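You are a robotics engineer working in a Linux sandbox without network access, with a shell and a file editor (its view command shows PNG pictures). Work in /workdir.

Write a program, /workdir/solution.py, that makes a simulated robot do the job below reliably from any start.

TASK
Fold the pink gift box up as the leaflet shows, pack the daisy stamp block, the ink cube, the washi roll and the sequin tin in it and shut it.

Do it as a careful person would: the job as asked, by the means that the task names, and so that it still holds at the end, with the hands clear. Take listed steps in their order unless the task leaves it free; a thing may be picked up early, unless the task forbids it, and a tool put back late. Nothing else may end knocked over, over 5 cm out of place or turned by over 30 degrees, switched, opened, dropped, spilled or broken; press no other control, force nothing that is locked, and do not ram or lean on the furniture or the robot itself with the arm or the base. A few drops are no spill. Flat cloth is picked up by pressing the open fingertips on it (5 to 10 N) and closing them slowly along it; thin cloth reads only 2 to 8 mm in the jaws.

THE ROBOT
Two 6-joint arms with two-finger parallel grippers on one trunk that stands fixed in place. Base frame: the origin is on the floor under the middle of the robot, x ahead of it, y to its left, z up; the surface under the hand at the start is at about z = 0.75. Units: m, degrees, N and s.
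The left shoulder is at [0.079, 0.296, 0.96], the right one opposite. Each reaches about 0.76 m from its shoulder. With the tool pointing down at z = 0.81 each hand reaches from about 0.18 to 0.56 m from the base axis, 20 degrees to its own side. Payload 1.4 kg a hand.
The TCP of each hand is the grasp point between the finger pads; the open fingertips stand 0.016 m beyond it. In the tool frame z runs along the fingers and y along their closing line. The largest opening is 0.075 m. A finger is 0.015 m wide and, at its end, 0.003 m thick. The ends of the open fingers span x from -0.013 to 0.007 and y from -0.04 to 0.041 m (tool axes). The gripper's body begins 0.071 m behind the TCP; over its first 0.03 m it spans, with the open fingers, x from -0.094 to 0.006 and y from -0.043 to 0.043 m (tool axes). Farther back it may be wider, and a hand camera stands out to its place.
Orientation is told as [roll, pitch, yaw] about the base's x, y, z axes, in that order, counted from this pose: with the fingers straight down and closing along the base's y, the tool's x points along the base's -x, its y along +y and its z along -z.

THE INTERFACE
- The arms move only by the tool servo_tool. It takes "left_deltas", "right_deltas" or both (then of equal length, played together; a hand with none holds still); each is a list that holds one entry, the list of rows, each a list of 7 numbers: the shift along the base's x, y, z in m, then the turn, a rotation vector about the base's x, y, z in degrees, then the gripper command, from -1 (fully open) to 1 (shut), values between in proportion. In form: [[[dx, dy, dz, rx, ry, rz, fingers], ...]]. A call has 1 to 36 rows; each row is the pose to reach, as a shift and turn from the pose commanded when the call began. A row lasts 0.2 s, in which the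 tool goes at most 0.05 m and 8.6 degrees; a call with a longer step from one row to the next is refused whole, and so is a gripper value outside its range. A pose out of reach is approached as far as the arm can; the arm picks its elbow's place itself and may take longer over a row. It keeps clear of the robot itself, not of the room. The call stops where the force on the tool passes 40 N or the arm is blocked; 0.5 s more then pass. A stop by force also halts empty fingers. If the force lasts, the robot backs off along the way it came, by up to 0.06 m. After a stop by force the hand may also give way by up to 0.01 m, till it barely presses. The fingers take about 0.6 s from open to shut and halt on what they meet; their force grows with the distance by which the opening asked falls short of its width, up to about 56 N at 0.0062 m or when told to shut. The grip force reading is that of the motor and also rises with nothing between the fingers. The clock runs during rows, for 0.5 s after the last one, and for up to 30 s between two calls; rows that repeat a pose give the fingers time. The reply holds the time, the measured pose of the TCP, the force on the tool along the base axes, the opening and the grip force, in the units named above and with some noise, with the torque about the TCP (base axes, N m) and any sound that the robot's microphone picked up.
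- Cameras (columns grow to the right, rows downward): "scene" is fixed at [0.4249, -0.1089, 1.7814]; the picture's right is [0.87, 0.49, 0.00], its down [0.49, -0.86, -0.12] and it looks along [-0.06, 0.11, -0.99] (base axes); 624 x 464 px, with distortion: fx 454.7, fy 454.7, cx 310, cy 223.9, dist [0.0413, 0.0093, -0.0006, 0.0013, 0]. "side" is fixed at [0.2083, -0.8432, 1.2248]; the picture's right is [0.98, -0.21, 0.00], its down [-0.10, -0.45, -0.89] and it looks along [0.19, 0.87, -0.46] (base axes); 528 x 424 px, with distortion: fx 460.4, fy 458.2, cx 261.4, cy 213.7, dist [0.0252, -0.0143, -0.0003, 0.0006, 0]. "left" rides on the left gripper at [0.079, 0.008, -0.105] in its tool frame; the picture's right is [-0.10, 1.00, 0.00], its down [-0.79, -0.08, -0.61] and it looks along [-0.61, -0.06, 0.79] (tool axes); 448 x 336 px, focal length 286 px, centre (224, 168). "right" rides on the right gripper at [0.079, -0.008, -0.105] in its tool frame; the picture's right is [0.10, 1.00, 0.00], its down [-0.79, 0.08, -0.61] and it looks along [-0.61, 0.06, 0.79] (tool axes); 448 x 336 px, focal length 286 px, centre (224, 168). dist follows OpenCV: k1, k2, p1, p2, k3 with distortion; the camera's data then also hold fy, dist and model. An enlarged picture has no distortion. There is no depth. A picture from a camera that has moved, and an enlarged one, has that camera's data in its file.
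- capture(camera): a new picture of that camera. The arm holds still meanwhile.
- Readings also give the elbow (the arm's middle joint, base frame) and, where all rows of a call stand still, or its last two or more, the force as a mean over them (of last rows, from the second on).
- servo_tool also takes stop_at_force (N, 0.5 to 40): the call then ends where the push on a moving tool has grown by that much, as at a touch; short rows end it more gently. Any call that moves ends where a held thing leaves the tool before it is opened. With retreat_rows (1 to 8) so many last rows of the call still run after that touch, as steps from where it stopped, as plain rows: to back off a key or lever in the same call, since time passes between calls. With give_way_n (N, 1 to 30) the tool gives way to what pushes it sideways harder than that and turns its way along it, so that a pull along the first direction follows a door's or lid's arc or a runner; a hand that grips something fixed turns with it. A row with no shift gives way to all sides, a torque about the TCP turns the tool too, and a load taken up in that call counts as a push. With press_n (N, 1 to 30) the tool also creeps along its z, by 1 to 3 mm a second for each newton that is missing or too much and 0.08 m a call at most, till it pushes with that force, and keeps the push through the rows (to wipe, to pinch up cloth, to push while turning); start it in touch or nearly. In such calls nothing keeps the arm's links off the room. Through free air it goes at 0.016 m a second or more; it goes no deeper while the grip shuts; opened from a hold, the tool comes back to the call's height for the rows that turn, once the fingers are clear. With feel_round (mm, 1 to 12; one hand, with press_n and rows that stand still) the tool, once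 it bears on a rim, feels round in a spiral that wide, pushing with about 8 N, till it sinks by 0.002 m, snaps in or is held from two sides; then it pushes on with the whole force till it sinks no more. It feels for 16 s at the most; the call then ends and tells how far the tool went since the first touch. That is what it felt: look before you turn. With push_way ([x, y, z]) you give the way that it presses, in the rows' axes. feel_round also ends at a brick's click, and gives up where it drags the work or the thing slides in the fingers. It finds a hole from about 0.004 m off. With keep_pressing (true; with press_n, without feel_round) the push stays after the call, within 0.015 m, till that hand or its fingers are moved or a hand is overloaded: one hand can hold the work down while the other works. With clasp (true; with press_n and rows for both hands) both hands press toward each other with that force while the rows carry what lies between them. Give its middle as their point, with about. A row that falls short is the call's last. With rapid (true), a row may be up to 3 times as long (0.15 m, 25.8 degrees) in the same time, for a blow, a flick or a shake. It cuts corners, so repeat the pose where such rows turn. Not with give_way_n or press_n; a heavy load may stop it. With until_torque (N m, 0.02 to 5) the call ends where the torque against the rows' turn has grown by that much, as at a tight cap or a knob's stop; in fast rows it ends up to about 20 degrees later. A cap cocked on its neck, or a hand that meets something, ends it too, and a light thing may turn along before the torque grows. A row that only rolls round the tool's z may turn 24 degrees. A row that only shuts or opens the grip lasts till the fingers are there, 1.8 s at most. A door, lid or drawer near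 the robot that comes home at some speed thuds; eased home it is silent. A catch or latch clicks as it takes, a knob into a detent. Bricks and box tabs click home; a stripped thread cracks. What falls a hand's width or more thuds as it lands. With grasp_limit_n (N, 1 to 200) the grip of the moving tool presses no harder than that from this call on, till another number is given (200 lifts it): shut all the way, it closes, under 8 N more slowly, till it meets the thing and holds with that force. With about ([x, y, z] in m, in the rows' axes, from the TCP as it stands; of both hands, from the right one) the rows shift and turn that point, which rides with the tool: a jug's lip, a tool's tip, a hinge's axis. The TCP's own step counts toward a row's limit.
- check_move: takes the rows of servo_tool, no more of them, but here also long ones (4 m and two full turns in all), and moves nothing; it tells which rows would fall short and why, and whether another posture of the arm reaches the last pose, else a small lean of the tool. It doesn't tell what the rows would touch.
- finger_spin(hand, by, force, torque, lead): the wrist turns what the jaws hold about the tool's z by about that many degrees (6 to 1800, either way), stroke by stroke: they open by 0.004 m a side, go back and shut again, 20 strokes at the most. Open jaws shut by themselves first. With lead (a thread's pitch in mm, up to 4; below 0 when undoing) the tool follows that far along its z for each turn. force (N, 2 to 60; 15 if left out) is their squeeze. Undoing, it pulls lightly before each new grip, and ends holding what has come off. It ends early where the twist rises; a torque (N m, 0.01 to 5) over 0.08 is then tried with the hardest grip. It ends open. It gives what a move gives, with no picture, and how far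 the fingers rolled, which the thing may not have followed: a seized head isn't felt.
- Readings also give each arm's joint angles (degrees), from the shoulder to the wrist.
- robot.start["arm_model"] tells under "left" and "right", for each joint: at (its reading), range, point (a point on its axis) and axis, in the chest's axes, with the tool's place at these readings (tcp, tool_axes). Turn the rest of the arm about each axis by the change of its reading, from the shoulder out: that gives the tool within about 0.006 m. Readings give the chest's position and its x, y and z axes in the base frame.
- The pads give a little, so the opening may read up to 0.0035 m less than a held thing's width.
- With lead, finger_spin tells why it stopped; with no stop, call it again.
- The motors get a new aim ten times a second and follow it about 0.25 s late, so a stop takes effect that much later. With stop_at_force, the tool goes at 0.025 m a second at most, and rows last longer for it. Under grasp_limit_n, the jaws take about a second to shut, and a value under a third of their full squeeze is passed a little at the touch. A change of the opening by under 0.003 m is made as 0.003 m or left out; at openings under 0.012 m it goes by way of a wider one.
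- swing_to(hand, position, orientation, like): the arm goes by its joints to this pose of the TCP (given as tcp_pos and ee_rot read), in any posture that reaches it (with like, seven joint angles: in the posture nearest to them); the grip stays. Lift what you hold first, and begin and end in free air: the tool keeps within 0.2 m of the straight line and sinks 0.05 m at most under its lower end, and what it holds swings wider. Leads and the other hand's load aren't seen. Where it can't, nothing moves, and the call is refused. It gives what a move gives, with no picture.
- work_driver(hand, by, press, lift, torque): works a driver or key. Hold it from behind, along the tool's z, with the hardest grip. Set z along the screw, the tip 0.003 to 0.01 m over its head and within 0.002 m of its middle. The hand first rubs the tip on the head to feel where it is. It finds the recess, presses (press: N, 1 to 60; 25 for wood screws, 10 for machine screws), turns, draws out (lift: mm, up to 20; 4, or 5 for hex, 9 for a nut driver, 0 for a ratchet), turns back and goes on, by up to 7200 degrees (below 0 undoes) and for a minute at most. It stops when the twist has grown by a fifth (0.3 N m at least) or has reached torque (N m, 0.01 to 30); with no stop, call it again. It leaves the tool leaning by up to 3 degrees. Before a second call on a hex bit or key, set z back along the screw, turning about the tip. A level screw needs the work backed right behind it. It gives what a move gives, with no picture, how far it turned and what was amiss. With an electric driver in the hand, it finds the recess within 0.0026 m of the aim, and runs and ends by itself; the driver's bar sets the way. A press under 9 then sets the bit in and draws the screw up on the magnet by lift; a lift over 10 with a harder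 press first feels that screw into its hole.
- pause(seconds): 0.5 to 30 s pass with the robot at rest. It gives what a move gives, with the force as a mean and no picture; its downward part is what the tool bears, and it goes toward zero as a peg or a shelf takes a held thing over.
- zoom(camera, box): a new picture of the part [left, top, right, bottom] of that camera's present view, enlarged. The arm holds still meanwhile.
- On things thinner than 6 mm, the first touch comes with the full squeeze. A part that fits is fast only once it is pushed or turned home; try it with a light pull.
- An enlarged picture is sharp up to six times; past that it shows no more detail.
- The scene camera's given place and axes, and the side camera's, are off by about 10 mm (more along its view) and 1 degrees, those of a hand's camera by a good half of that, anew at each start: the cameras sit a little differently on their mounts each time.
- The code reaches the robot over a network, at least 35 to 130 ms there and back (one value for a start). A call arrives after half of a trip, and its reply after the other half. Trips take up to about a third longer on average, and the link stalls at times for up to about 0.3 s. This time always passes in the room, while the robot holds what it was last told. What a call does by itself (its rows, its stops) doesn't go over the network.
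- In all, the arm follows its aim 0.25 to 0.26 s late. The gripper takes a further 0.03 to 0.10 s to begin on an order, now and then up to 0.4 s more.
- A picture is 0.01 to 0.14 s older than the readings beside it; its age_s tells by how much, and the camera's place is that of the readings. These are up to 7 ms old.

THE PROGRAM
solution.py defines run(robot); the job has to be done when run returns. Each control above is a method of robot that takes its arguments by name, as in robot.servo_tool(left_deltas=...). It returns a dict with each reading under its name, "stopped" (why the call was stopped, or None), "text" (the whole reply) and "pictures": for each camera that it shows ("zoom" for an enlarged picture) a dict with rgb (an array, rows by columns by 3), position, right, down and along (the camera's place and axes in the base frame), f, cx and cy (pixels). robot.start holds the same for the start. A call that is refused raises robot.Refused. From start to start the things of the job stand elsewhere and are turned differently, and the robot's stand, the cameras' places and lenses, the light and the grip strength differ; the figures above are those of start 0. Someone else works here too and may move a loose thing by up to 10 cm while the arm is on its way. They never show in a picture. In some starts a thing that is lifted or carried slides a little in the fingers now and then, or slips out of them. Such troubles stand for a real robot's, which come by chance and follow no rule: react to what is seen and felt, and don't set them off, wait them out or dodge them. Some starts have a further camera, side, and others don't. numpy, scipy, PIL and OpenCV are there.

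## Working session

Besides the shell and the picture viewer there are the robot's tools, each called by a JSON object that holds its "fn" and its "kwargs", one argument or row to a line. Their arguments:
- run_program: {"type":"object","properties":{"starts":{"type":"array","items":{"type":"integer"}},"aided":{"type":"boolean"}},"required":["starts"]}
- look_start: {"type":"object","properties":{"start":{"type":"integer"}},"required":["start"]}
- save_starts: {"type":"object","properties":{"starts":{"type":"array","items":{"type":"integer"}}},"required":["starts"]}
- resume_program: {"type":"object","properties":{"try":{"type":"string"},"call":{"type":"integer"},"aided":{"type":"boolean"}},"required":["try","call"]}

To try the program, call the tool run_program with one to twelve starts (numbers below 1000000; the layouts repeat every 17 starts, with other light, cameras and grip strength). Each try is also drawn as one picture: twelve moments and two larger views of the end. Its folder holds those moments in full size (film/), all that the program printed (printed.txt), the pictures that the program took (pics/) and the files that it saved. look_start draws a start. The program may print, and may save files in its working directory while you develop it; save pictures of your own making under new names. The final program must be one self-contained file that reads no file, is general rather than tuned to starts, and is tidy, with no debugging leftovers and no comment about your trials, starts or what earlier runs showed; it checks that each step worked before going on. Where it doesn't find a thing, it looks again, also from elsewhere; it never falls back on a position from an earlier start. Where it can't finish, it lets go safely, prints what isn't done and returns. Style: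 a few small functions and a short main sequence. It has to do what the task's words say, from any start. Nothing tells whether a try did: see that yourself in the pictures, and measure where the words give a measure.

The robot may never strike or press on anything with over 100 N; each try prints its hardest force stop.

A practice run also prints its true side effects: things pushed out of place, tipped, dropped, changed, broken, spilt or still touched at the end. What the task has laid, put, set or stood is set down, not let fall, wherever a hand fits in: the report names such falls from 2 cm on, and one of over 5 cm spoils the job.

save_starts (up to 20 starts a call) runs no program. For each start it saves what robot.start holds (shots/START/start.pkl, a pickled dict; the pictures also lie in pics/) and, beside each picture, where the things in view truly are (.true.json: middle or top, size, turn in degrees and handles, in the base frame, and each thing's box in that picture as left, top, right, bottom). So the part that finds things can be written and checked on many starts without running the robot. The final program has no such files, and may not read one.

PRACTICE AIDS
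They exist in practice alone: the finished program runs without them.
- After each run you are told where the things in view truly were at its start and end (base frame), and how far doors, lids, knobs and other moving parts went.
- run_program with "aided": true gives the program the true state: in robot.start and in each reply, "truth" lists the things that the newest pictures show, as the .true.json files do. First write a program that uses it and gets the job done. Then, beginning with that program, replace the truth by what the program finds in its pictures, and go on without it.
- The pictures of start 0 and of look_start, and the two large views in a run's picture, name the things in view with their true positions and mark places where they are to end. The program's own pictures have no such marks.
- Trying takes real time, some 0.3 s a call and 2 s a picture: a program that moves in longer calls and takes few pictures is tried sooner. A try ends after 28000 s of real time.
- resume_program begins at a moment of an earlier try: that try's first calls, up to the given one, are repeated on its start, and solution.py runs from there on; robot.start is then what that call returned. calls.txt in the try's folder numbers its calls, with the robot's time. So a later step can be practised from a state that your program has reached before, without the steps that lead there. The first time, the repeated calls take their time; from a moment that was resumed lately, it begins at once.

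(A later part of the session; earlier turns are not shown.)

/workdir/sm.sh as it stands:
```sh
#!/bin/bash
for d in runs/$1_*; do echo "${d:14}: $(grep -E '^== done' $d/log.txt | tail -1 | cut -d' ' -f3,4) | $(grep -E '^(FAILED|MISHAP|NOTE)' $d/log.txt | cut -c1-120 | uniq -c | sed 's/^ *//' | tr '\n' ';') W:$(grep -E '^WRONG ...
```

{"fn": "run_program", "kwargs": {
  "starts": [44,46,47,48,49,50,51,52,53,54,55,62],
  "aided": true
}}

```text
start 44: the program ran to its end; ended at 2390 s after 1626 calls; force stops 0; side effects: none; picture: runs/111_start44/film.png
truly, at the start (base frame, m): pink gift box middle [0.477, -0.131, 0.751], turned 176.0 degrees; daisy stamp block middle [0.346, 0.18, 0.768], turned 109.0 degrees; pink gift box inside top [0.477, -0.133, 0.753], turned 176.0 degrees; ink cube middle [0.326, 0.258, 0.768], turned 99.0 degrees; washi roll middle [0.433, 0.203, 0.768], turned -75.0 degrees; sequin tin middle [0.413, 0.281, 0.767], turned 115.0 degrees; pink gift box right side middle [0.357, -0.123, 0.751], turned to 0.0 degrees (shut 90.0, open 0.0); pink gift box right front ear middle [0.365, -0.011, 0.751], turned to -0.0 degrees (shut 90.0, open 0.0); order board middle [0.38, 0.231, 0.754], turned 105.0 degrees; pink gift box right back ear middle [0.349, -0.233, 0.751], turned to 0.0 degrees (shut 90.0, open 0.0); pink gift box front wall middle [0.485, -0.021, 0.751], turned to -0.0 degrees (shut 90.0, open 0.0); pink gift box wall top middle [0.487, 0.006, 0.751], turned to -0.0 degrees (shut 90.0, open 0.0); pink gift box inner wall middle [0.489, 0.033, 0.751], turned to 0.0 degrees (shut 90.0, open 0.0); pink gift box back wall middle [0.469, -0.242, 0.751], turned to -0.0 degrees (shut 90.0, open 0.0);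 pink gift box right lid wing middle [0.351, -0.342, 0.751], turned to 0.0 degrees (shut 90.0, open 0.0); pink gift box left side middle [0.597, -0.14, 0.751], turned to 0.0 degrees (shut 90.0, open 0.0)
truly, at the end (base frame, m): pink gift box middle [0.37, -0.147, 0.752], turned -180.0 degrees; daisy stamp block middle [0.346, 0.18, 0.768], turned 109.0 degrees; pink gift box inside top [0.37, -0.149, 0.753], turned -180.0 degrees; ink cube middle [0.326, 0.258, 0.768], turned 99.0 degrees; washi roll middle [0.433, 0.203, 0.768], turned -75.0 degrees; sequin tin middle [0.413, 0.281, 0.767], turned 115.0 degrees; pink gift box lid flap middle [0.371, -0.464, 0.752], turned to 0.1 degrees (shut 90.0, open 0.0); pink gift box right lid wing middle [0.26, -0.367, 0.752], turned to 0.0 degrees (shut 90.0, open 0.0); pink gift box lid middle [0.371, -0.363, 0.751], turned to 0.0 degrees (shut 90.0, open 0.0); pink gift box left lid wing middle [0.481, -0.366, 0.752], turned to 0.9 degrees (shut 90.0, open 0.0); pink gift box right back ear middle [0.3, -0.23, 0.776], turned to 90.9 degrees (shut 90.0, open 0.0); order board middle [0.38, 0.231, 0.754], turned 105.0 degrees; pink gift box back wall middle [0.371, -0.258, 0.751], turned to -0.0 degrees (shut 90.0, open 0.0); pink gift box left back ear middle [0.44, -0.231, 0.776], turned to 87.5 degrees (shut 90.0, open 0.0)
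truly, parts that move: pink gift box right side turns from 90 (shut) to 0 (open) degrees: 0 at the start, 0 to 146.6 on the way, 88.7 at the end; pink gift box right front ear turns from 90 (shut) to 0 (open) degrees: -0 at the start, -27.9 to 147.5 on the way, 89.6 at the end; pink gift box right back ear turns from 90 (shut) to 0 (open) degrees: 0 at the start, -27.9 to 153.1 on the way, 90.9 at the end; pink gift box front wall turns from 90 (shut) to 0 (open) degrees: -0 at the start, -0.1 to 90.6 on the way, 89.5 at the end; pink gift box wall top turns from 90 (shut) to 0 (open) degrees: -0 at the start, -0 to 97.7 on the way, 80.5 at the end; pink gift box inner wall turns from 90 (shut) to 0 (open) degrees: 0 at the start, 0 to 109 on the way, 98.5 at the end; pink gift box back wall turns from 90 (shut) to 0 (open) degrees: -0 at the start, -0.2 to 0.1 on the way, -0 at the end; pink gift box right lid wing turns from 90 (shut) to 0 (open) degrees: 0 at the start, 0 to 0 on the way, 0 at the end

start 46: the program ran to its end; ended at 1472 s after 656 calls; force stops 0; side effects: none; picture: runs/111_start46/film.png
truly, at the start (base frame, m): pink gift box middle [0.429, -0.187, 0.751], turned -170.0 degrees; daisy stamp block middle [0.428, 0.106, 0.768], turned 84.0 degrees; pink gift box inside top [0.429, -0.189, 0.753], turned -170.0 degrees; ink cube middle [0.442, 0.184, 0.768], turned 74.0 degrees; washi roll middle [0.517, 0.09, 0.768], turned -100.0 degrees; sequin tin middle [0.531, 0.169, 0.767], turned 90.0 degrees; pink gift box right side middle [0.31, -0.208, 0.751], turned to 0.0 degrees (shut 90.0, open 0.0); pink gift box right front ear middle [0.291, -0.097, 0.751], turned to -0.0 degrees (shut 90.0, open 0.0);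 pink gift box front wall middle [0.41, -0.078, 0.751], turned to -0.0 degrees (shut 90.0, open 0.0); pink gift box right back ear middle [0.329, -0.316, 0.751], turned to 0.0 degrees (shut 90.0, open 0.0); pink gift box back wall middle [0.448, -0.296, 0.751], turned to -0.0 degrees (shut 90.0, open 0.0); pink gift box wall top middle [0.405, -0.051, 0.751], turned to -0.0 degrees (shut 90.0, open 0.0); pink gift box inner wall middle [0.401, -0.025, 0.751], turned to 0.0 degrees (shut 90.0, open 0.0); pink gift box left side middle [0.548, -0.166, 0.751], turned to 0.0 degrees (shut 90.0, open 0.0); pink gift box left front ear middle [0.528, -0.056, 0.751], turned to -0.0 degrees (shut 90.0, open 0.0); pink gift box left back ear middle [0.567, -0.275, 0.751], turned to 0.0 degrees (shut 90.0, open 0.0)
truly, at the end (base frame, m): pink gift box middle [0.385, -0.15, 0.751], turned -178.0 degrees; daisy stamp block middle [0.35, -0.179, 0.763], turned 2.0 degrees; pink gift box inside top [0.385, -0.152, 0.753], turned -178.0 degrees; ink cube middle [0.427, -0.173, 0.763], turned 17.0 degrees; washi roll middle [0.346, -0.118, 0.763], turned -155.0 degrees; sequin tin middle [0.427, -0.116, 0.762], turned 27.0 degrees; pink gift box right back ear middle [0.318, -0.236, 0.776], turned to 89.4 degrees (shut 90.0, open 0.0); pink gift box back wall middle [0.388, -0.238, 0.776], turned to 87.5 degrees (shut 90.0, open 0.0); pink gift box left back ear middle [0.457, -0.231, 0.775], turned to 89.4 degrees (shut 90.0, open 0.0); pink gift box right lid wing middle [0.294, -0.158, 0.778], turned to 92.6 degrees (shut 90.0, open 0.0); pink gift box right side middle [0.289, -0.153, 0.776], turned to 89.8 degrees (shut 90.0, open 0.0); pink gift box lid middle [0.386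, -0.157, 0.796], turned to 94.8 degrees (shut 90.0, open 0.0)
truly, parts that move: pink gift box right side turns from 90 (shut) to 0 (open) degrees: 0 at the start, 0 to 145.1 on the way, 89.8 at the end; pink gift box right front ear turns from 90 (shut) to 0 (open) degrees: -0 at the start, -25.1 to 151.7 on the way, 89.6 at the end; pink gift box front wall turns from 90 (shut) to 0 (open) degrees: -0 at the start, -0.1 to 90.9 on the way, 89.4 at the end; pink gift box right back ear turns from 90 (shut) to 0 (open) degrees: 0 at the start, -25.1 to 151 on the way, 89.4 at the end; pink gift box back wall turns from 90 (shut) to 0 (open) degrees: -0 at the start, -0.4 to 90.5 on the way, 87.5 at the end; pink gift box wall top turns from 90 (shut) to 0 (open) degrees: -0 at the start, -0 to 98.4 on the way, 93.9 at the end; pink gift box inner wall turns from 90 (shut) to 0 (open) degrees: 0 at the start, 0 to 109.1 on the way, 85.2 at the end; pink gift box left side turns from 90 (shut) to 0 (open) degrees: 0 at the start, 0 to 142.2 on the way, 90.5 at the end

start 47: the program ran to its end; ended at 1560 s after 707 calls; force stops 0; side effects: none; picture: runs/111_start47/film.png
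truly, at the start (base frame, m): pink gift box middle [0.449, -0.085, 0.751], turned 168.0 degrees; daisy stamp block middle [0.365, 0.349, 0.768], turned -26.0 degrees; pink gift box inside top [0.448, -0.086, 0.753], turned 168.0 degrees; ink cube middle [0.434, 0.309, 0.768], turned -36.0 degrees; washi roll middle [0.32, 0.272, 0.768], turned 150.0 degrees; sequin tin middle [0.389, 0.231, 0.767], turned -20.0 degrees; pink gift box right side middle [0.331, -0.059, 0.751], turned to 0.0 degrees (shut 90.0, open 0.0); pink gift box right front ear middle [0.355, 0.05, 0.751], turned to -0.0 degrees (shut 90.0, open 0.0); pink gift box right back ear middle [0.308, -0.167, 0.751], turned to 0.0 degrees (shut 90.0, open 0.0); order board middle [0.377, 0.29, 0.754], turned -30.0 degrees; pink gift box front wall middle [0.472, 0.023, 0.751], turned to -0.0 degrees (shut 90.0, open 0.0); pink gift box back wall middle [0.425, -0.193, 0.751], turned to -0.0 degrees (shut 90.0, open 0.0); pink gift box wall top middle [0.478, 0.05, 0.751], turned to -0.0 degrees (shut 90.0, open 0.0); pink gift box right lid wing middle [0.294, -0.276, 0.751], turned to 0.0 degrees (shut 90.0, open 0.0); pink gift box inner wall middle [0.484, 0.077, 0.751], turned to -0.0 degrees (shut 90.0, open 0.0); pink gift box lid middle [0.403, -0.296, 0.751], turned to 0.0 degrees (shut 90.0, open 0.0)
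truly, at the end (base frame, m): pink gift box middle [0.377, -0.138, 0.751], turned 180.0 degrees; daisy stamp block middle [0.339, -0.164, 0.763], turned -89.0 degrees; pink gift box inside top [0.377, -0.14, 0.753], turned 180.0 degrees; ink cube middle [0.411, -0.163, 0.763], turned -61.0 degrees; washi roll middle [0.337, -0.099, 0.763], turned 81.0 degrees; sequin tin middle [0.417, -0.102, 0.762], turned -76.0 degrees; order board middle [0.378, 0.29, 0.754], turned -31.0 degrees; pink gift box right back ear middle [0.307, -0.221, 0.776], turned to 89.5 degrees (shut 90.0, open 0.0); pink gift box back wall middle [0.377, -0.226, 0.776], turned to 87.7 degrees (shut 90.0, open 0.0); pink gift box left back ear middle [0.447, -0.222, 0.776], turned to 89.4 degrees (shut 90.0, open 0.0)
truly, parts that move: pink gift box right side turns from 90 (shut) to 0 (open) degrees: 0 at the start, 0 to 145.3 on the way, 89.6 at the end; pink gift box right front ear turns from 90 (shut) to 0 (open) degrees: -0 at the start, -25.7 to 144.7 on the way, 89.6 at the end; pink gift box right back ear turns from 90 (shut) to 0 (open) degrees: 0 at the start, -25.6 to 151.3 on the way, 89.5 at the end; pink gift box front wall turns from 90 (shut) to 0 (open) degrees: -0 at the start, -0.1 to 90.8 on the way, 89.4 at the end; pink gift box back wall turns from 90 (shut) to 0 (open) degrees: -0 at the start, -0.3 to 90.5 on the way, 87.7 at the end; pink gift box wall top turns from 90 (shut) to 0 (open) degrees: -0 at the start, -0 to 98.4 on the way, 92.4 at the end; pink gift box right lid wing turns from 90 (shut) to 0 (open) degrees: 0 at the start, 0 to 155.4 on the way, 92.6 at the end; pink gift box inner wall turns from 90 (shut) to 0 (open) degrees: -0 at the start,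 -0.2 to 108 on the way, 86.8 at the end

start 48: the program ran to its end; ended at 1654 s after 725 calls; force stops 0; side effects: none; picture: runs/111_start48/film.png
truly, at the start (base frame, m): pink gift box middle [0.51, -0.159, 0.751], turned 166.0 degrees; daisy stamp block middle [0.635, 0.144, 0.768], turned -128.0 degrees; pink gift box inside top [0.509, -0.16, 0.753], turned 166.0 degrees; ink cube middle [0.581, 0.085, 0.768], turned -138.0 degrees; washi roll middle [0.568, 0.205, 0.768], turned 48.0 degrees; sequin tin middle [0.514, 0.145, 0.767], turned -122.0 degrees; pink gift box right side middle [0.393, -0.129, 0.751], turned to 0.0 degrees (shut 90.0, open 0.0); pink gift box right back ear middle [0.366, -0.236, 0.751], turned to 0.0 degrees (shut 90.0, open 0.0); pink gift box right front ear middle [0.421, -0.02, 0.751], turned to -0.0 degrees (shut 90.0, open 0.0); pink gift box right lid wing middle [0.349, -0.344, 0.751], turned to 0.0 degrees (shut 90.0, open 0.0); pink gift box back wall middle [0.483, -0.266, 0.751], turned to -0.0 degrees (shut 90.0, open 0.0); pink gift box front wall middle [0.537, -0.051, 0.751], turned to -0.0 degrees (shut 90.0, open 0.0); pink gift box wall top middle [0.544, -0.025, 0.751], turned to -0.0 degrees (shut 90.0, open 0.0); pink gift box lid middle [0.457, -0.368, 0.751], turned to 0.0 degrees (shut 90.0, open 0.0); pink gift box inner wall middle [0.55, 0.001, 0.751], turned to 0.0 degrees (shut 90.0, open 0.0); pink gift box left side middle [0.627, -0.188, 0.751], turned to 0.0 degrees (shut 90.0, open 0.0)
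truly, at the end (base frame, m): pink gift box middle [0.389, -0.171, 0.751], turned -178.0 degrees; daisy stamp block middle [0.35, -0.208, 0.763], turned -178.0 degrees; pink gift box inside top [0.389, -0.173, 0.753], turned -178.0 degrees; ink cube middle [0.428, -0.201, 0.763], turned -163.0 degrees; washi roll middle [0.347, -0.145, 0.763], turned -26.0 degrees; sequin tin middle [0.428, -0.144, 0.762], turned 175.0 degrees; pink gift box right back ear middle [0.322, -0.257, 0.776], turned to 89.4 degrees (shut 90.0, open 0.0); pink gift box back wall middle [0.392, -0.259, 0.776], turned to 87.5 degrees (shut 90.0, open 0.0); pink gift box left back ear middle [0.461, -0.253, 0.775], turned to 89.4 degrees (shut 90.0, open 0.0); pink gift box right lid wing middle [0.298, -0.179, 0.777], turned to 91.9 degrees (shut 90.0, open 0.0); pink gift box right side middle [0.292, -0.174, 0.776], turned to 89.6 degrees (shut 90.0, open 0.0); pink gift box lid middle [0.389, -0.178, 0.796], turned to 94.8 degrees (shut 90.0, open 0.0)
truly, parts that move: pink gift box right side turns from 90 (shut) to 0 (open) degrees: 0 at the start, 0 to 145.7 on the way, 89.6 at the end; pink gift box right back ear turns from 90 (shut) to 0 (open) degrees: 0 at the start, -27.2 to 149.2 on the way, 89.4 at the end; pink gift box right front ear turns from 90 (shut) to 0 (open) degrees: -0 at the start, -27.2 to 148.7 on the way, 89.6 at the end; pink gift box right lid wing turns from 90 (shut) to 0 (open) degrees: 0 at the start, 0 to 154.2 on the way, 91.9 at the end; pink gift box back wall turns from 90 (shut) to 0 (open) degrees: -0 at the start, -0.2 to 90.5 on the way, 87.5 at the end; pink gift box front wall turns from 90 (shut) to 0 (open) degrees: -0 at the start, -0.1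 to 90.7 on the way, 89.4 at the end; pink gift box wall top turns from 90 (shut) to 0 (open) degrees: -0 at the start, -0 to 97.9 on the way, 90.2 at the end; pink gift box lid turns from 90 (shut) to 0 (open) degrees: 0 at the start, -0.7 to 94.8 on the way, 94.8 at the end

start 49: the program ran to its end; ended at 1502 s after 682 calls; force stops 0; side effects: none; picture: runs/111_start49/film.png
truly, at the start (base frame, m): pink gift box middle [0.419, -0.158, 0.751], turned 166.0 degrees; daisy stamp block middle [0.421, 0.173, 0.768], turned -105.0 degrees; pink gift box inside top [0.419, -0.159, 0.753], turned 166.0 degrees; ink cube middle [0.396, 0.097, 0.768], turned -115.0 degrees; washi roll middle [0.336, 0.201, 0.768], turned 71.0 degrees; sequin tin middle [0.311, 0.126, 0.767], turned -99.0 degrees; pink gift box right side middle [0.302, -0.128, 0.751], turned to 0.0 degrees (shut 90.0, open 0.0); order board middle [0.366, 0.149, 0.754], turned -109.0 degrees; pink gift box right back ear middle [0.276, -0.235, 0.751], turned to 0.0 degrees (shut 90.0, open 0.0); pink gift box right front ear middle [0.33, -0.019, 0.751], turned to -0.0 degrees (shut 90.0, open 0.0); pink gift box back wall middle [0.393, -0.265, 0.751], turned to -0.0 degrees (shut 90.0, open 0.0); pink gift box front wall middle [0.446, -0.05, 0.751], turned to -0.0 degrees (shut 90.0, open 0.0); pink gift box wall top middle [0.453, -0.024, 0.751], turned to -0.0 degrees (shut 90.0, open 0.0); pink gift box inner wall middle [0.46, 0.002, 0.751], turned to 0.0 degrees (shut 90.0, open 0.0); pink gift box right lid wing middle [0.259, -0.344, 0.751], turned to 0.0 degrees (shut 90.0, open 0.0); pink gift box left side middle [0.537, -0.187, 0.751], turned to 0.0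 degrees (shut 90.0, open 0.0)
truly, at the end (base frame, m): pink gift box middle [0.381, -0.119, 0.751], turned -178.0 degrees; daisy stamp block middle [0.342, -0.152, 0.763], turned -178.0 degrees; pink gift box inside top [0.382, -0.121, 0.753], turned -178.0 degrees; ink cube middle [0.422, -0.145, 0.763], turned -162.0 degrees; washi roll middle [0.342, -0.09, 0.763], turned 23.0 degrees; sequin tin middle [0.422, -0.09, 0.762], turned -142.0 degrees; pink gift box right back ear middle [0.315, -0.206, 0.776], turned to 89.4 degrees (shut 90.0, open 0.0); pink gift box back wall middle [0.385, -0.207, 0.776], turned to 87.6 degrees (shut 90.0, open 0.0); pink gift box left back ear middle [0.454, -0.2, 0.775], turned to 89.4 degrees (shut 90.0, open 0.0)
truly, parts that move: pink gift box right side turns from 90 (shut) to 0 (open) degrees: 0 at the start, 0 to 144.3 on the way, 89.6 at the end; pink gift box right back ear turns from 90 (shut) to 0 (open) degrees: 0 at the start, -23.1 to 151.6 on the way, 89.4 at the end; pink gift box right front ear turns from 90 (shut) to 0 (open) degrees: -0 at the start, -23.1 to 150.3 on the way, 89.6 at the end; pink gift box back wall turns from 90 (shut) to 0 (open) degrees: -0 at the start, -0.3 to 90.5 on the way, 87.6 at the end; pink gift box front wall turns from 90 (shut) to 0 (open) degrees: -0 at the start, -0.1 to 90.8 on the way, 89.4 at the end; pink gift box wall top turns from 90 (shut) to 0 (open) degrees: -0 at the start, -0 to 98.4 on the way, 91.2 at the end; pink gift box inner wall turns from 90 (shut) to 0 (open) degrees: 0 at the start, 0 to 111.3 on the way, 87.9 at the end; pink gift box right lid wing turns from 90 (shut) to 0 (open) degrees: 0 at the start, 0 to 158.1 on the way, 94.3 at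 the end

start 50: the program ran to its end; ended at 1560 s after 699 calls; force stops 0; side effects: none; picture: runs/111_start50/film.png
truly, at the start (base frame, m): pink gift box middle [0.498, -0.231, 0.751], turned 172.0 degrees; daisy stamp block middle [0.487, 0.063, 0.768], turned 151.0 degrees; pink gift box inside top [0.497, -0.232, 0.753], turned 172.0 degrees; ink cube middle [0.42, 0.106, 0.768], turned 141.0 degrees; washi roll middle [0.536, 0.139, 0.768], turned -33.0 degrees; sequin tin middle [0.468, 0.182, 0.767], turned 157.0 degrees; pink gift box right front ear middle [0.393, -0.104, 0.751], turned to -0.0 degrees (shut 90.0, open 0.0); pink gift box right side middle [0.378, -0.215, 0.751], turned to 0.0 degrees (shut 90.0, open 0.0); pink gift box right back ear middle [0.364, -0.324, 0.751], turned to 0.0 degrees (shut 90.0, open 0.0); pink gift box front wall middle [0.512, -0.121, 0.751], turned to -0.0 degrees (shut 90.0, open 0.0); pink gift box wall top middle [0.516, -0.094, 0.751], turned to -0.0 degrees (shut 90.0, open 0.0); pink gift box inner wall middle [0.519, -0.067, 0.751], turned to 0.0 degrees (shut 90.0, open 0.0); pink gift box back wall middle [0.483, -0.341, 0.751], turned to -0.0 degrees (shut 90.0, open 0.0); pink gift box right lid wing middle [0.359, -0.434, 0.751], turned to 0.0 degrees (shut 90.0, open 0.0); order board middle [0.478, 0.122, 0.754], turned 147.0 degrees; pink gift box left front ear middle [0.632, -0.135, 0.751], turned to -0.0 degrees (shut 90.0, open 0.0)
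truly, at the end (base frame, m): pink gift box middle [0.391, -0.14, 0.751], turned -178.0 degrees; daisy stamp block middle [0.351, -0.171, 0.763], turned 93.0 degrees; pink gift box inside top [0.391, -0.142, 0.753], turned -178.0 degrees; ink cube middle [0.43, -0.168, 0.763], turned 107.0 degrees; washi roll middle [0.35, -0.112, 0.763], turned -91.0 degrees; sequin tin middle [0.429, -0.113, 0.762], turned 129.0 degrees; pink gift box right back ear middle [0.323, -0.225, 0.776], turned to 89.5 degrees (shut 90.0, open 0.0); pink gift box back wall middle [0.393, -0.228, 0.776], turned to 87.5 degrees (shut 90.0, open 0.0); pink gift box left back ear middle [0.463, -0.221, 0.776], turned to 89.4 degrees (shut 90.0, open 0.0); pink gift box right lid wing middle [0.299, -0.147, 0.777], turned to 91.8 degrees (shut 90.0, open 0.0); pink gift box right side middle [0.294, -0.143, 0.776], turned to 89.6 degrees (shut 90.0, open 0.0)
truly, parts that move: pink gift box right front ear turns from 90 (shut) to 0 (open) degrees: -0 at the start, -23.1 to 146.7 on the way, 89.6 at the end; pink gift box right side turns from 90 (shut) to 0 (open) degrees: 0 at the start, 0 to 144.3 on the way, 89.6 at the end; pink gift box right back ear turns from 90 (shut) to 0 (open) degrees: 0 at the start, -23.1 to 151.4 on the way, 89.5 at the end; pink gift box front wall turns from 90 (shut) to 0 (open) degrees: -0 at the start, -0.1 to 91 on the way, 89.4 at the end; pink gift box wall top turns from 90 (shut) to 0 (open) degrees: -0 at the start, -0 to 98.1 on the way, 86.4 at the end; pink gift box inner wall turns from 90 (shut) to 0 (open) degrees: 0 at the start, -0.1 to 108.7 on the way, 92.7 at the end; pink gift box back wall turns from 90 (shut) to 0 (open) degrees: -0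 at the start, -0.3 to 90.5 on the way, 87.5 at the end; pink gift box right lid wing turns from 90 (shut) to 0 (open) degrees: 0 at the start, 0 to 154 on the way, 91.8 at the end

start 51: the program ran to its end; ended at 1891 s after 873 calls; force stops 0; side effects: none; picture: runs/111_start51/film.png
truly, at the start (base frame, m): pink gift box middle [0.388, -0.09, 0.751], turned 160.0 degrees; daisy stamp block middle [0.505, 0.271, 0.768], turned -105.0 degrees; pink gift box inside top [0.387, -0.091, 0.753], turned 160.0 degrees; ink cube middle [0.478, 0.195, 0.768], turned -115.0 degrees; washi roll middle [0.42, 0.301, 0.768], turned 71.0 degrees; sequin tin middle [0.393, 0.225, 0.767], turned -99.0 degrees; pink gift box right side middle [0.275, -0.047, 0.751], turned to 0.0 degrees (shut 90.0, open 0.0); pink gift box right back ear middle [0.236, -0.151, 0.751], turned to 0.0 degrees (shut 90.0, open 0.0); pink gift box right front ear middle [0.314, 0.058, 0.751], turned to -0.0 degrees (shut 90.0, open 0.0); order board middle [0.449, 0.248, 0.754], turned -109.0 degrees; pink gift box back wall middle [0.349, -0.193, 0.751], turned to -0.0 degrees (shut 90.0, open 0.0); pink gift box front wall middle [0.426, 0.014, 0.751], turned to -0.0 degrees (shut 90.0, open 0.0); pink gift box wall top middle [0.436, 0.04, 0.751], turned to -0.0 degrees (shut 90.0, open 0.0); pink gift box inner wall middle [0.445, 0.065, 0.751], turned to 0.0 degrees (shut 90.0, open 0.0); pink gift box right lid wing middle [0.207, -0.257, 0.751], turned to 0.0 degrees (shut 90.0, open 0.0); pink gift box left side middle [0.501, -0.132, 0.751], turned to 0.0 degrees (shut 90.0, open 0.0)
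truly, at the end (base frame, m): pink gift box middle [0.399, 0.014, 0.751], turned -178.0 degrees; daisy stamp block middle [0.36, 0.002, 0.763], turned -180.0 degrees; pink gift box inside top [0.399, 0.012, 0.753], turned -178.0 degrees; ink cube middle [0.43, 0.004, 0.763], turned -173.0 degrees; washi roll middle [0.35, 0.067, 0.763], turned -7.0 degrees; sequin tin middle [0.428, 0.053, 0.762], turned -137.0 degrees; order board middle [0.449, 0.248, 0.754], turned -109.0 degrees
truly, parts that move: pink gift box right side turns from 90 (shut) to 0 (open) degrees: 0 at the start, 0 to 144.3 on the way, 89.4 at the end; pink gift box right back ear turns from 90 (shut) to 0 (open) degrees: 0 at the start, -23.5 to 152.3 on the way, 90.7 at the end; pink gift box right front ear turns from 90 (shut) to 0 (open) degrees: -0 at the start, -23.5 to 151.7 on the way, 89.6 at the end; pink gift box back wall turns from 90 (shut) to 0 (open) degrees: -0 at the start, -0.6 to 91.4 on the way, 88.8 at the end; pink gift box front wall turns from 90 (shut) to 0 (open) degrees: -0 at the start, -0.1 to 90.8 on the way, 89.4 at the end; pink gift box wall top turns from 90 (shut) to 0 (open) degrees: -0 at the start, -0 to 98.5 on the way, 91.7 at the end; pink gift box inner wall turns from 90 (shut) to 0 (open) degrees: 0 at the start, 0 to 108.8 on the way, 87.4 at the end; pink gift box right lid wing turns from 90 (shut) to 0 (open) degrees: 0 at the start, 0 to 155.1 on the way, 92.6 at the end

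start 52: the program ran to its end; ended at 1925 s after 881 calls; force stops 1, the hardest at 40 N; side effects: none; picture: runs/111_start52/film.png
truly, at the start (base frame, m): pink gift box middle [0.393, -0.133, 0.751], turned -165.0 degrees; daisy stamp block middle [0.547, 0.223, 0.768], turned -144.0 degrees; pink gift box inside top [0.393, -0.135, 0.753], turned -165.0 degrees; ink cube middle [0.478, 0.181, 0.768], turned -154.0 degrees; washi roll middle [0.499, 0.299, 0.768], turned 32.0 degrees; sequin tin middle [0.431, 0.258, 0.767], turned -138.0 degrees; pink gift box right front ear middle [0.247, -0.055, 0.751], turned to -0.0 degrees (shut 90.0, open 0.0); pink gift box front wall middle [0.364, -0.026, 0.751], turned to -0.0 degrees (shut 90.0, open 0.0); pink gift box wall top middle [0.357, 0.001, 0.751], turned to -0.0 degrees (shut 90.0, open 0.0); pink gift box inner wall middle [0.35, 0.027, 0.751], turned to 0.0 degrees (shut 90.0, open 0.0); pink gift box right side middle [0.276, -0.164, 0.751], turned to 0.0 degrees (shut 90.0, open 0.0); pink gift box left front ear middle [0.48, 0.007, 0.751], turned to -0.0 degrees (shut 90.0, open 0.0); pink gift box right back ear middle [0.305, -0.27, 0.751], turned to 0.0 degrees (shut 90.0, open 0.0); pink gift box left side middle [0.509, -0.102, 0.751], turned to 0.0 degrees (shut 90.0, open 0.0); pink gift box back wall middle [0.421, -0.24, 0.751], turned to -0.0 degrees (shut 90.0, open 0.0); pink gift box left back ear middle [0.537, -0.208, 0.751], turned to 0.0 degrees (shut 90.0, open 0.0)
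truly, at the end (base frame, m): pink gift box middle [0.384, -0.148, 0.751], turned -178.0 degrees; daisy stamp block middle [0.346, -0.182, 0.763], turned -177.0 degrees; pink gift box inside top [0.384, -0.149, 0.753], turned -178.0 degrees; ink cube middle [0.426, -0.173, 0.763], turned -177.0 degrees; washi roll middle [0.343, -0.12, 0.763], turned -47.0 degrees; sequin tin middle [0.423, -0.118, 0.762], turned 168.0 degrees; pink gift box right back ear middle [0.317, -0.234, 0.776], turned to 89.4 degrees (shut 90.0, open 0.0); pink gift box back wall middle [0.387, -0.235, 0.776], turned to 87.5 degrees (shut 90.0, open 0.0); pink gift box left back ear middle [0.456, -0.229, 0.776], turned to 89.4 degrees (shut 90.0, open 0.0); pink gift box right lid wing middle [0.293, -0.156, 0.777], turned to 93.1 degrees (shut 90.0, open 0.0); pink gift box right side middle [0.287, -0.151, 0.776], turned to 89.6 degrees (shut 90.0, open 0.0); order board middle [0.486, 0.238, 0.754], turned -149.0 degrees; pink gift box lid middle [0.384, -0.155, 0.796], turned to 94.8 degrees (shut 90.0, open 0.0)
truly, parts that move: pink gift box right front ear turns from 90 (shut) to 0 (open) degrees: -0 at the start, -24.7 to 152.1 on the way, 89.6 at the end; pink gift box front wall turns from 90 (shut) to 0 (open) degrees: -0 at the start, -0.1 to 90.8 on the way, 89.4 at the end; pink gift box wall top turns from 90 (shut) to 0 (open) degrees: -0 at the start, -0 to 98.4 on the way, 91.1 at the end; pink gift box inner wall turns from 90 (shut) to 0 (open) degrees: 0 at the start, -1.1 to 110.8 on the way, 88.1 at the end; pink gift box right side turns from 90 (shut) to 0 (open) degrees: 0 at the start, 0 to 144.9 on the way, 89.6 at the end; pink gift box left front ear turns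 from 90 (shut) to 0 (open) degrees: -0 at the start, -20.4 to 149.7 on the way, 89.6 at the end; pink gift box right back ear turns from 90 (shut) to 0 (open) degrees: 0 at the start, -24.6 to 151.3 on the way, 89.4 at the end; pink gift box left side turns from 90 (shut) to 0 (open) degrees: 0 at the start, 0 to 143.1 on the way, 89.6 at the end

start 53: the program ran to its end; ended at 1822 s after 808 calls; force stops 0; side effects: none; picture: runs/111_start53/film.png
truly, at the start (base frame, m): pink gift box middle [0.389, -0.09, 0.751], turned 149.0 degrees; daisy stamp block middle [0.49, 0.223, 0.768], turned -167.0 degrees; pink gift box inside top [0.388, -0.092, 0.753], turned 149.0 degrees; ink cube middle [0.411, 0.211, 0.768], turned -177.0 degrees; washi roll middle [0.476, 0.312, 0.768], turned 9.0 degrees; sequin tin middle [0.397, 0.3, 0.767], turned -161.0 degrees; pink gift box right side middle [0.286, -0.027, 0.751], turned to 0.0 degrees (shut 90.0, open 0.0); order board middle [0.443, 0.262, 0.754], turned -171.0 degrees; pink gift box right back ear middle [0.229, -0.122, 0.751], turned to 0.0 degrees (shut 90.0, open 0.0); pink gift box right front ear middle [0.345, 0.069, 0.751], turned to -0.0 degrees (shut 90.0, open 0.0); pink gift box back wall middle [0.331, -0.185, 0.751], turned to -0.0 degrees (shut 90.0, open 0.0); pink gift box front wall middle [0.447, 0.004, 0.751], turned to -0.0 degrees (shut 90.0, open 0.0); pink gift box wall top middle [0.461, 0.028, 0.751], turned to -0.0 degrees (shut 90.0, open 0.0); pink gift box right lid wing middle [0.18, -0.22, 0.751], turned to 0.0 degrees (shut 90.0, open 0.0); pink gift box inner wall middle [0.475, 0.051, 0.751], turned to -0.0 degrees (shut 90.0, open 0.0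); pink gift box lid middle [0.276, -0.275, 0.751], turned to -0.0 degrees (shut 90.0, open 0.0)
truly, at the end (base frame, m): pink gift box middle [0.388, -0.163, 0.751], turned 180.0 degrees; daisy stamp block middle [0.346, -0.195, 0.763], turned 90.0 degrees; pink gift box inside top [0.388, -0.165, 0.753], turned 180.0 degrees; ink cube middle [0.425, -0.189, 0.763], turned 106.0 degrees; washi roll middle [0.347, -0.132, 0.763], turned -76.0 degrees; sequin tin middle [0.426, -0.135, 0.762], turned 148.0 degrees; pink gift box right back ear middle [0.318, -0.246, 0.776], turned to 89.4 degrees (shut 90.0, open 0.0); pink gift box back wall middle [0.388, -0.251, 0.776], turned to 87.5 degrees (shut 90.0, open 0.0); pink gift box left back ear middle [0.457, -0.247, 0.775], turned to 89.4 degrees (shut 90.0, open 0.0); order board middle [0.444, 0.254, 0.754], turned -170.0 degrees; pink gift box right lid wing middle [0.297, -0.168, 0.778], turned to 94.1 degrees (shut 90.0, open 0.0); pink gift box right side middle [0.292, -0.163, 0.776], turned to 89.7 degrees (shut 90.0, open 0.0); pink gift box lid middle [0.388, -0.17, 0.796], turned to 94.8 degrees (shut 90.0, open 0.0)
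truly, parts that move: pink gift box right side turns from 90 (shut) to 0 (open) degrees: 0 at the start, 0 to 143.3 on the way, 89.7 at the end; pink gift box right back ear turns from 90 (shut) to 0 (open) degrees: 0 at the start, -20.8 to 150.1 on the way, 89.4 at the end; pink gift box right front ear turns from 90 (shut) to 0 (open) degrees: -0 at the start, -20.8 to 150.2 on the way, 89.6 at the end; pink gift box back wall turns from 90 (shut) to 0 (open) degrees: -0 at the start, -0.5 to 90.5 on the way, 87.5 at the end; pink gift box front wall turns from 90 (shut) to 0 (open) degrees: -0 at the start, -0.1 to 90.8 on the way, 89.4 at the end; pink gift box wall top turns from 90 (shut) to 0 (open) degrees: -0 at the start, -0 to 98.7 on the way, 94.5 at the end; pink gift box right lid wing turns from 90 (shut) to 0 (open) degrees: 0 at the start, 0 to 157.9 on the way, 94.1 at the end; pink gift box inner wall turns from 90 (shut) to 0 (open) degrees: -0 at the start, -1.1 to 109.3 on the way, 84.6 at the end

start 54: the program ran to its end; ended at 1676 s after 743 calls; force stops 0; side effects: none; picture: runs/111_start54/film.png
truly, at the start (base frame, m): pink gift box middle [0.552, -0.21, 0.751], turned 159.0 degrees; daisy stamp block middle [0.492, 0.154, 0.768], turned -45.0 degrees; pink gift box inside top [0.551, -0.211, 0.753], turned 159.0 degrees; ink cube middle [0.544, 0.093, 0.768], turned -55.0 degrees; washi roll middle [0.424, 0.095, 0.768], turned 131.0 degrees; sequin tin middle [0.476, 0.034, 0.767], turned -39.0 degrees; pink gift box right side middle [0.439, -0.167, 0.751], turned to 0.0 degrees (shut 90.0, open 0.0); pink gift box right back ear middle [0.4, -0.27, 0.751], turned to 0.0 degrees (shut 90.0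, open 0.0); pink gift box right front ear middle [0.48, -0.062, 0.751], turned to -0.0 degrees (shut 90.0, open 0.0); pink gift box right lid wing middle [0.37, -0.375, 0.751], turned to 0.0 degrees (shut 90.0, open 0.0); pink gift box back wall middle [0.513, -0.313, 0.751], turned to -0.0 degrees (shut 90.0, open 0.0); pink gift box front wall middle [0.592, -0.106, 0.751], turned to -0.0 degrees (shut 90.0, open 0.0); order board middle [0.484, 0.094, 0.754], turned -49.0 degrees; pink gift box wall top middle [0.601, -0.081, 0.751], turned to -0.0 degrees (shut 90.0, open 0.0); pink gift box lid middle [0.475, -0.412, 0.751], turned to 0.0 degrees (shut 90.0, open 0.0); pink gift box inner wall middle [0.611, -0.056, 0.751], turned to 0.0 degrees (shut 90.0, open 0.0)
truly, at the end (base frame, m): pink gift box middle [0.416, -0.13, 0.751], turned -179.0 degrees; daisy stamp block middle [0.376, -0.159, 0.763], turned -74.0 degrees; pink gift box inside top [0.416, -0.132, 0.753], turned -179.0 degrees; ink cube middle [0.456, -0.154, 0.763], turned -74.0 degrees; washi roll middle [0.374, -0.091, 0.763], turned 82.0 degrees; sequin tin middle [0.453, -0.099, 0.762], turned -52.0 degrees; pink gift box right back ear middle [0.348, -0.215, 0.776], turned to 89.4 degrees (shut 90.0, open 0.0); pink gift box back wall middle [0.417, -0.218, 0.776], turned to 87.5 degrees (shut 90.0, open 0.0); pink gift box left back ear middle [0.486, -0.212, 0.775], turned to 89.5 degrees (shut 90.0, open 0.0); pink gift box right lid wing middle [0.325, -0.137, 0.777], turned to 93.1 degrees (shut 90.0, open 0.0); pink gift box right side middle [0.319, -0.132, 0.776], turned to 89.6 degrees (shut 90.0, open 0.0)
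truly, parts that move: pink gift box right side turns from 90 (shut) to 0 (open) degrees: 0 at the start, 0 to 143.2 on the way, 89.6 at the end; pink gift box right back ear turns from 90 (shut) to 0 (open) degrees: 0 at the start, -20.1 to 153 on the way, 89.4 at the end; pink gift box right front ear turns from 90 (shut) to 0 (open) degrees: -0 at the start, -20.1 to 146.2 on the way, 89.6 at the end; pink gift box right lid wing turns from 90 (shut) to 0 (open) degrees: 0 at the start, 0 to 156.1 on the way, 93.1 at the end; pink gift box back wall turns from 90 (shut) to 0 (open) degrees: -0 at the start, -0.5 to 90.5 on the way, 87.5 at the end; pink gift box front wall turns from 90 (shut) to 0 (open) degrees: -0 at the start, -0.1 to 91.2 on the way, 89.4 at the end; pink gift box wall top turns from 90 (shut) to 0 (open) degrees: -0 at the start, -0 to 98 on the way, 88.7 at the end; pink gift box lid turns from 90 (shut) to 0 (open) degrees: 0 at the start, -0.8 to 94.8 on the way, 94.8 at the end

start 55: the program ran to its end; ended at 1677 s after 755 calls; force stops 3, the hardest at 42 N; side effects: none; picture: runs/111_start55/film.png
truly, at the start (base frame, m): pink gift box middle [0.431, -0.19, 0.751], turned 141.0 degrees; daisy stamp block middle [0.361, 0.151, 0.768], turned 20.0 degrees; pink gift box inside top [0.43, -0.191, 0.753], turned 141.0 degrees; ink cube middle [0.438, 0.173, 0.768], turned 10.0 degrees; washi roll middle [0.386, 0.065, 0.768], turned -164.0 degrees; sequin tin middle [0.463, 0.087, 0.767], turned 26.0 degrees; pink gift box right side middle [0.338, -0.113, 0.751], turned to 0.0 degrees (shut 90.0, open 0.0); pink gift box right back ear middle [0.268, -0.198, 0.751], turned to 0.0 degrees (shut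 90.0, open 0.0); pink gift box right front ear middle [0.41, -0.026, 0.751], turned to -0.0 degrees (shut 90.0, open 0.0); pink gift box back wall middle [0.361, -0.275, 0.751], turned to -0.0 degrees (shut 90.0, open 0.0); pink gift box right lid wing middle [0.206, -0.289, 0.751], turned to 0.0 degrees (shut 90.0, open 0.0); pink gift box front wall middle [0.502, -0.104, 0.751], turned to -0.0 degrees (shut 90.0, open 0.0); pink gift box wall top middle [0.519, -0.083, 0.751], turned to -0.0 degrees (shut 90.0, open 0.0); pink gift box lid middle [0.294, -0.357, 0.751], turned to -0.0 degrees (shut 90.0, open 0.0); pink gift box inner wall middle [0.536, -0.062, 0.751], turned to -0.0 degrees (shut 90.0, open 0.0); pink gift box left side middle [0.524, -0.266, 0.751], turned to 0.0 degrees (shut 90.0, open 0.0)
truly, at the end (base frame, m): pink gift box middle [0.372, -0.045, 0.751], turned -174.0 degrees; daisy stamp block middle [0.334, -0.063, 0.763], turned 11.0 degrees; pink gift box inside top [0.373, -0.047, 0.753], turned -174.0 degrees; ink cube middle [0.416, -0.045, 0.763], turned -78.0 degrees; washi roll middle [0.323, -0.008, 0.763], turned 169.0 degrees; sequin tin middle [0.404, -0.006, 0.762], turned -11.0 degrees
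truly, parts that move: pink gift box right side turns from 90 (shut) to 0 (open) degrees: 0 at the start, 0 to 142.7 on the way, 89.6 at the end; pink gift box right back ear turns from 90 (shut) to 0 (open) degrees: 0 at the start, -18.9 to 150.6 on the way, 89.7 at the end; pink gift box right front ear turns from 90 (shut) to 0 (open) degrees: -0 at the start, -18.9 to 148.8 on the way, 89.6 at the end; pink gift box back wall turns from 90 (shut) to 0 (open) degrees: -0 at the start, -0.3 to 91.3 on the way, 89.1 at the end; pink gift box right lid wing turns from 90 (shut) to 0 (open) degrees: 0 at the start, 0 to 154.7 on the way, 92.3 at the end; pink gift box front wall turns from 90 (shut) to 0 (open) degrees: -0 at the start, -0.1 to 90.8 on the way, 89.4 at the end; pink gift box wall top turns from 90 (shut) to 0 (open) degrees: -0 at the start, -0 to 98.4 on the way, 89 at the end; pink gift box lid turns from 90 (shut) to 0 (open) degrees: -0 at the start, -0.5 to 94.5 on the way, 94.4 at the end

start 62: the program ran to its end; ended at 1859 s after 824 calls; force stops 0; side effects: none; picture: runs/111_start62/film.png
truly, at the start (base frame, m): pink gift box middle [0.488, -0.3, 0.751], turned 168.0 degrees; daisy stamp block middle [0.515, 0.005, 0.768], turned 150.0 degrees; pink gift box inside top [0.488, -0.301, 0.753], turned 168.0 degrees; ink cube middle [0.449, 0.05, 0.768], turned 140.0 degrees; washi roll middle [0.565, 0.08, 0.768], turned -34.0 degrees; sequin tin middle [0.499, 0.125, 0.767], turned 156.0 degrees; pink gift box right side middle [0.37, -0.275, 0.751], turned to 0.0 degrees (shut 90.0, open 0.0); pink gift box right front ear middle [0.393, -0.165, 0.751], turned to -0.0 degrees (shut 90.0, open 0.0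); pink gift box right back ear middle [0.348, -0.383, 0.751], turned to 0.0 degrees (shut 90.0, open 0.0); pink gift box front wall middle [0.51, -0.191, 0.751], turned to -0.0 degrees (shut 90.0, open 0.0); pink gift box back wall middle [0.466, -0.408, 0.751], turned to -0.0 degrees (shut 90.0, open 0.0); pink gift box wall top middle [0.516, -0.164, 0.751], turned to -0.0 degrees (shut 90.0, open 0.0); pink gift box right lid wing middle [0.336, -0.492, 0.751], turned to 0.0 degrees (shut 90.0, open 0.0); pink gift box inner wall middle [0.521, -0.138, 0.751], turned to 0.0 degrees (shut 90.0, open 0.0); pink gift box lid middle [0.445, -0.512, 0.751], turned to 0.0 degrees (shut 90.0, open 0.0); pink gift box left side middle [0.606, -0.324, 0.751], turned to 0.0 degrees (shut 90.0, open 0.0)
truly, at the end (base frame, m): pink gift box middle [0.395, -0.157, 0.751], turned -179.0 degrees; daisy stamp block middle [0.356, -0.189, 0.763], turned 91.0 degrees; pink gift box inside top [0.395, -0.158, 0.753], turned -179.0 degrees; ink cube middle [0.435, -0.182, 0.763], turned 122.0 degrees; washi roll middle [0.357, -0.13, 0.763], turned -92.0 degrees; sequin tin middle [0.435, -0.122, 0.762], turned 119.0 degrees; pink gift box right back ear middle [0.327, -0.242, 0.776], turned to 89.5 degrees (shut 90.0, open 0.0); pink gift box back wall middle [0.397, -0.244, 0.776], turned to 87.7 degrees (shut 90.0, open 0.0); pink gift box left back ear middle [0.467, -0.239, 0.776], turned to 89.4 degrees (shut 90.0, open 0.0); pink gift box right lid wing middle [0.304, -0.163, 0.777], turned to 90.5 degrees (shut 90.0, open 0.0); pink gift box right side middle [0.299, -0.159, 0.776], turned to 89.6 degrees (shut 90.0, open 0.0); pink gift box lid middle [0.395, -0.164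, 0.796], turned to 94.7 degrees (shut 90.0, open 0.0)
truly, parts that move: pink gift box right side turns from 90 (shut) to 0 (open) degrees: 0 at the start, 0 to 144.1 on the way, 89.6 at the end; pink gift box right front ear turns from 90 (shut) to 0 (open) degrees: -0 at the start, -22.5 to 150.7 on the way, 89.6 at the end; pink gift box right back ear turns from 90 (shut) to 0 (open) degrees: 0 at the start, -22.5 to 152 on the way, 89.5 at the end; pink gift box front wall turns from 90 (shut) to 0 (open) degrees: -0 at the start, -0.1 to 91.2 on the way, 89.4 at the end; pink gift box back wall turns from 90 (shut) to 0 (open) degrees: -0 at the start, -0.4 to 90.5 on the way, 87.7 at the end; pink gift box wall top turns from 90 (shut) to 0 (open) degrees: -0 at the start, -0 to 98.1 on the way, 91.3 at the end; pink gift box right lid wing turns from 90 (shut) to 0 (open) degrees: 0 at the start, 0 to 151.8 on the way, 90.5 at the end; pink gift box inner wall turns from 90 (shut) to 0 (open) degrees: 0 at the start, 0 to 111 on the way, 87.8 at the end
```

```bash
cd /workdir && ./sm.sh 111
```

```text
44: 3 fold_front | 1 MISHAP the far wing would not stand up |  the right arm was held up ['stroke', 'prise', 'go', 'play'];6 MISHAP the far wing would not stand up |  the right arm was held up ['coax', 'prise', 'go', 'play'];1 MISHAP the far wing would not stand up |  the right arm was held up ['stroke', 'prise', 'go', 'play'];1 MISHAP the far wing would not stand up |  the right arm was held up ['coax', 'prise', 'go', 'play'];2 MISHAP the far wing would not stand up |  the right arm was held up ['stroke', 'prise', 'go', 'play'];2 MISHAP the far wing would not stand up |  the right arm was held up ['coax', 'prise', 'go', 'play'];1 FAILED fold_lid_flaps Stuck('the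 far wing would not stand up') ; W:far side,far wing,
46: 7 shut_lid |  W:near front ear,lid,
47: 7 shut_lid | 1 NOTE the thing has slipped out; W:far back ear,far side,far back ear,far side,far side,
48: 7 shut_lid | 1 MISHAP the far front ear would not stay in |  the left arm was held up ['sweep_ear', 'settle', 'go', 'play']; W:near side,
49: 7 shut_lid |  W:
50: 7 shut_lid |  W:far back ear,far side,far side,
51: 6 pack_things | 1 MISHAP the lid does not stay shut |  the lid is caught ['tuck_flap', 'lower_lid'];1 FAILED shut_lid Stuck('the lid does not stay shut') ; W:
52: 7 shut_lid | 1 MISHAP the far side would not stand up |  the right arm was held up ['lay_over', 'play']; W:
53: 7 shut_lid | 1 NOTE the sequin tin is not held well; W:
54: 7 shut_lid |  W:
55: 7 shut_lid | 1 MISHAP the near side would not stand up |  the right arm was held up ['stroke', 'play'];2 MISHAP the near side would not stand up |  the right arm was held up ['lay_over', 'play'];1 NOTE the daisy stamp block is not held well;1 MISHAP the lid does not stay shut |  the lid is caught ['tuck_flap', 'lower_lid']; W:lid,
62: 7 shut_lid |  W:far front ear,far front ear,place,lid,back,
```

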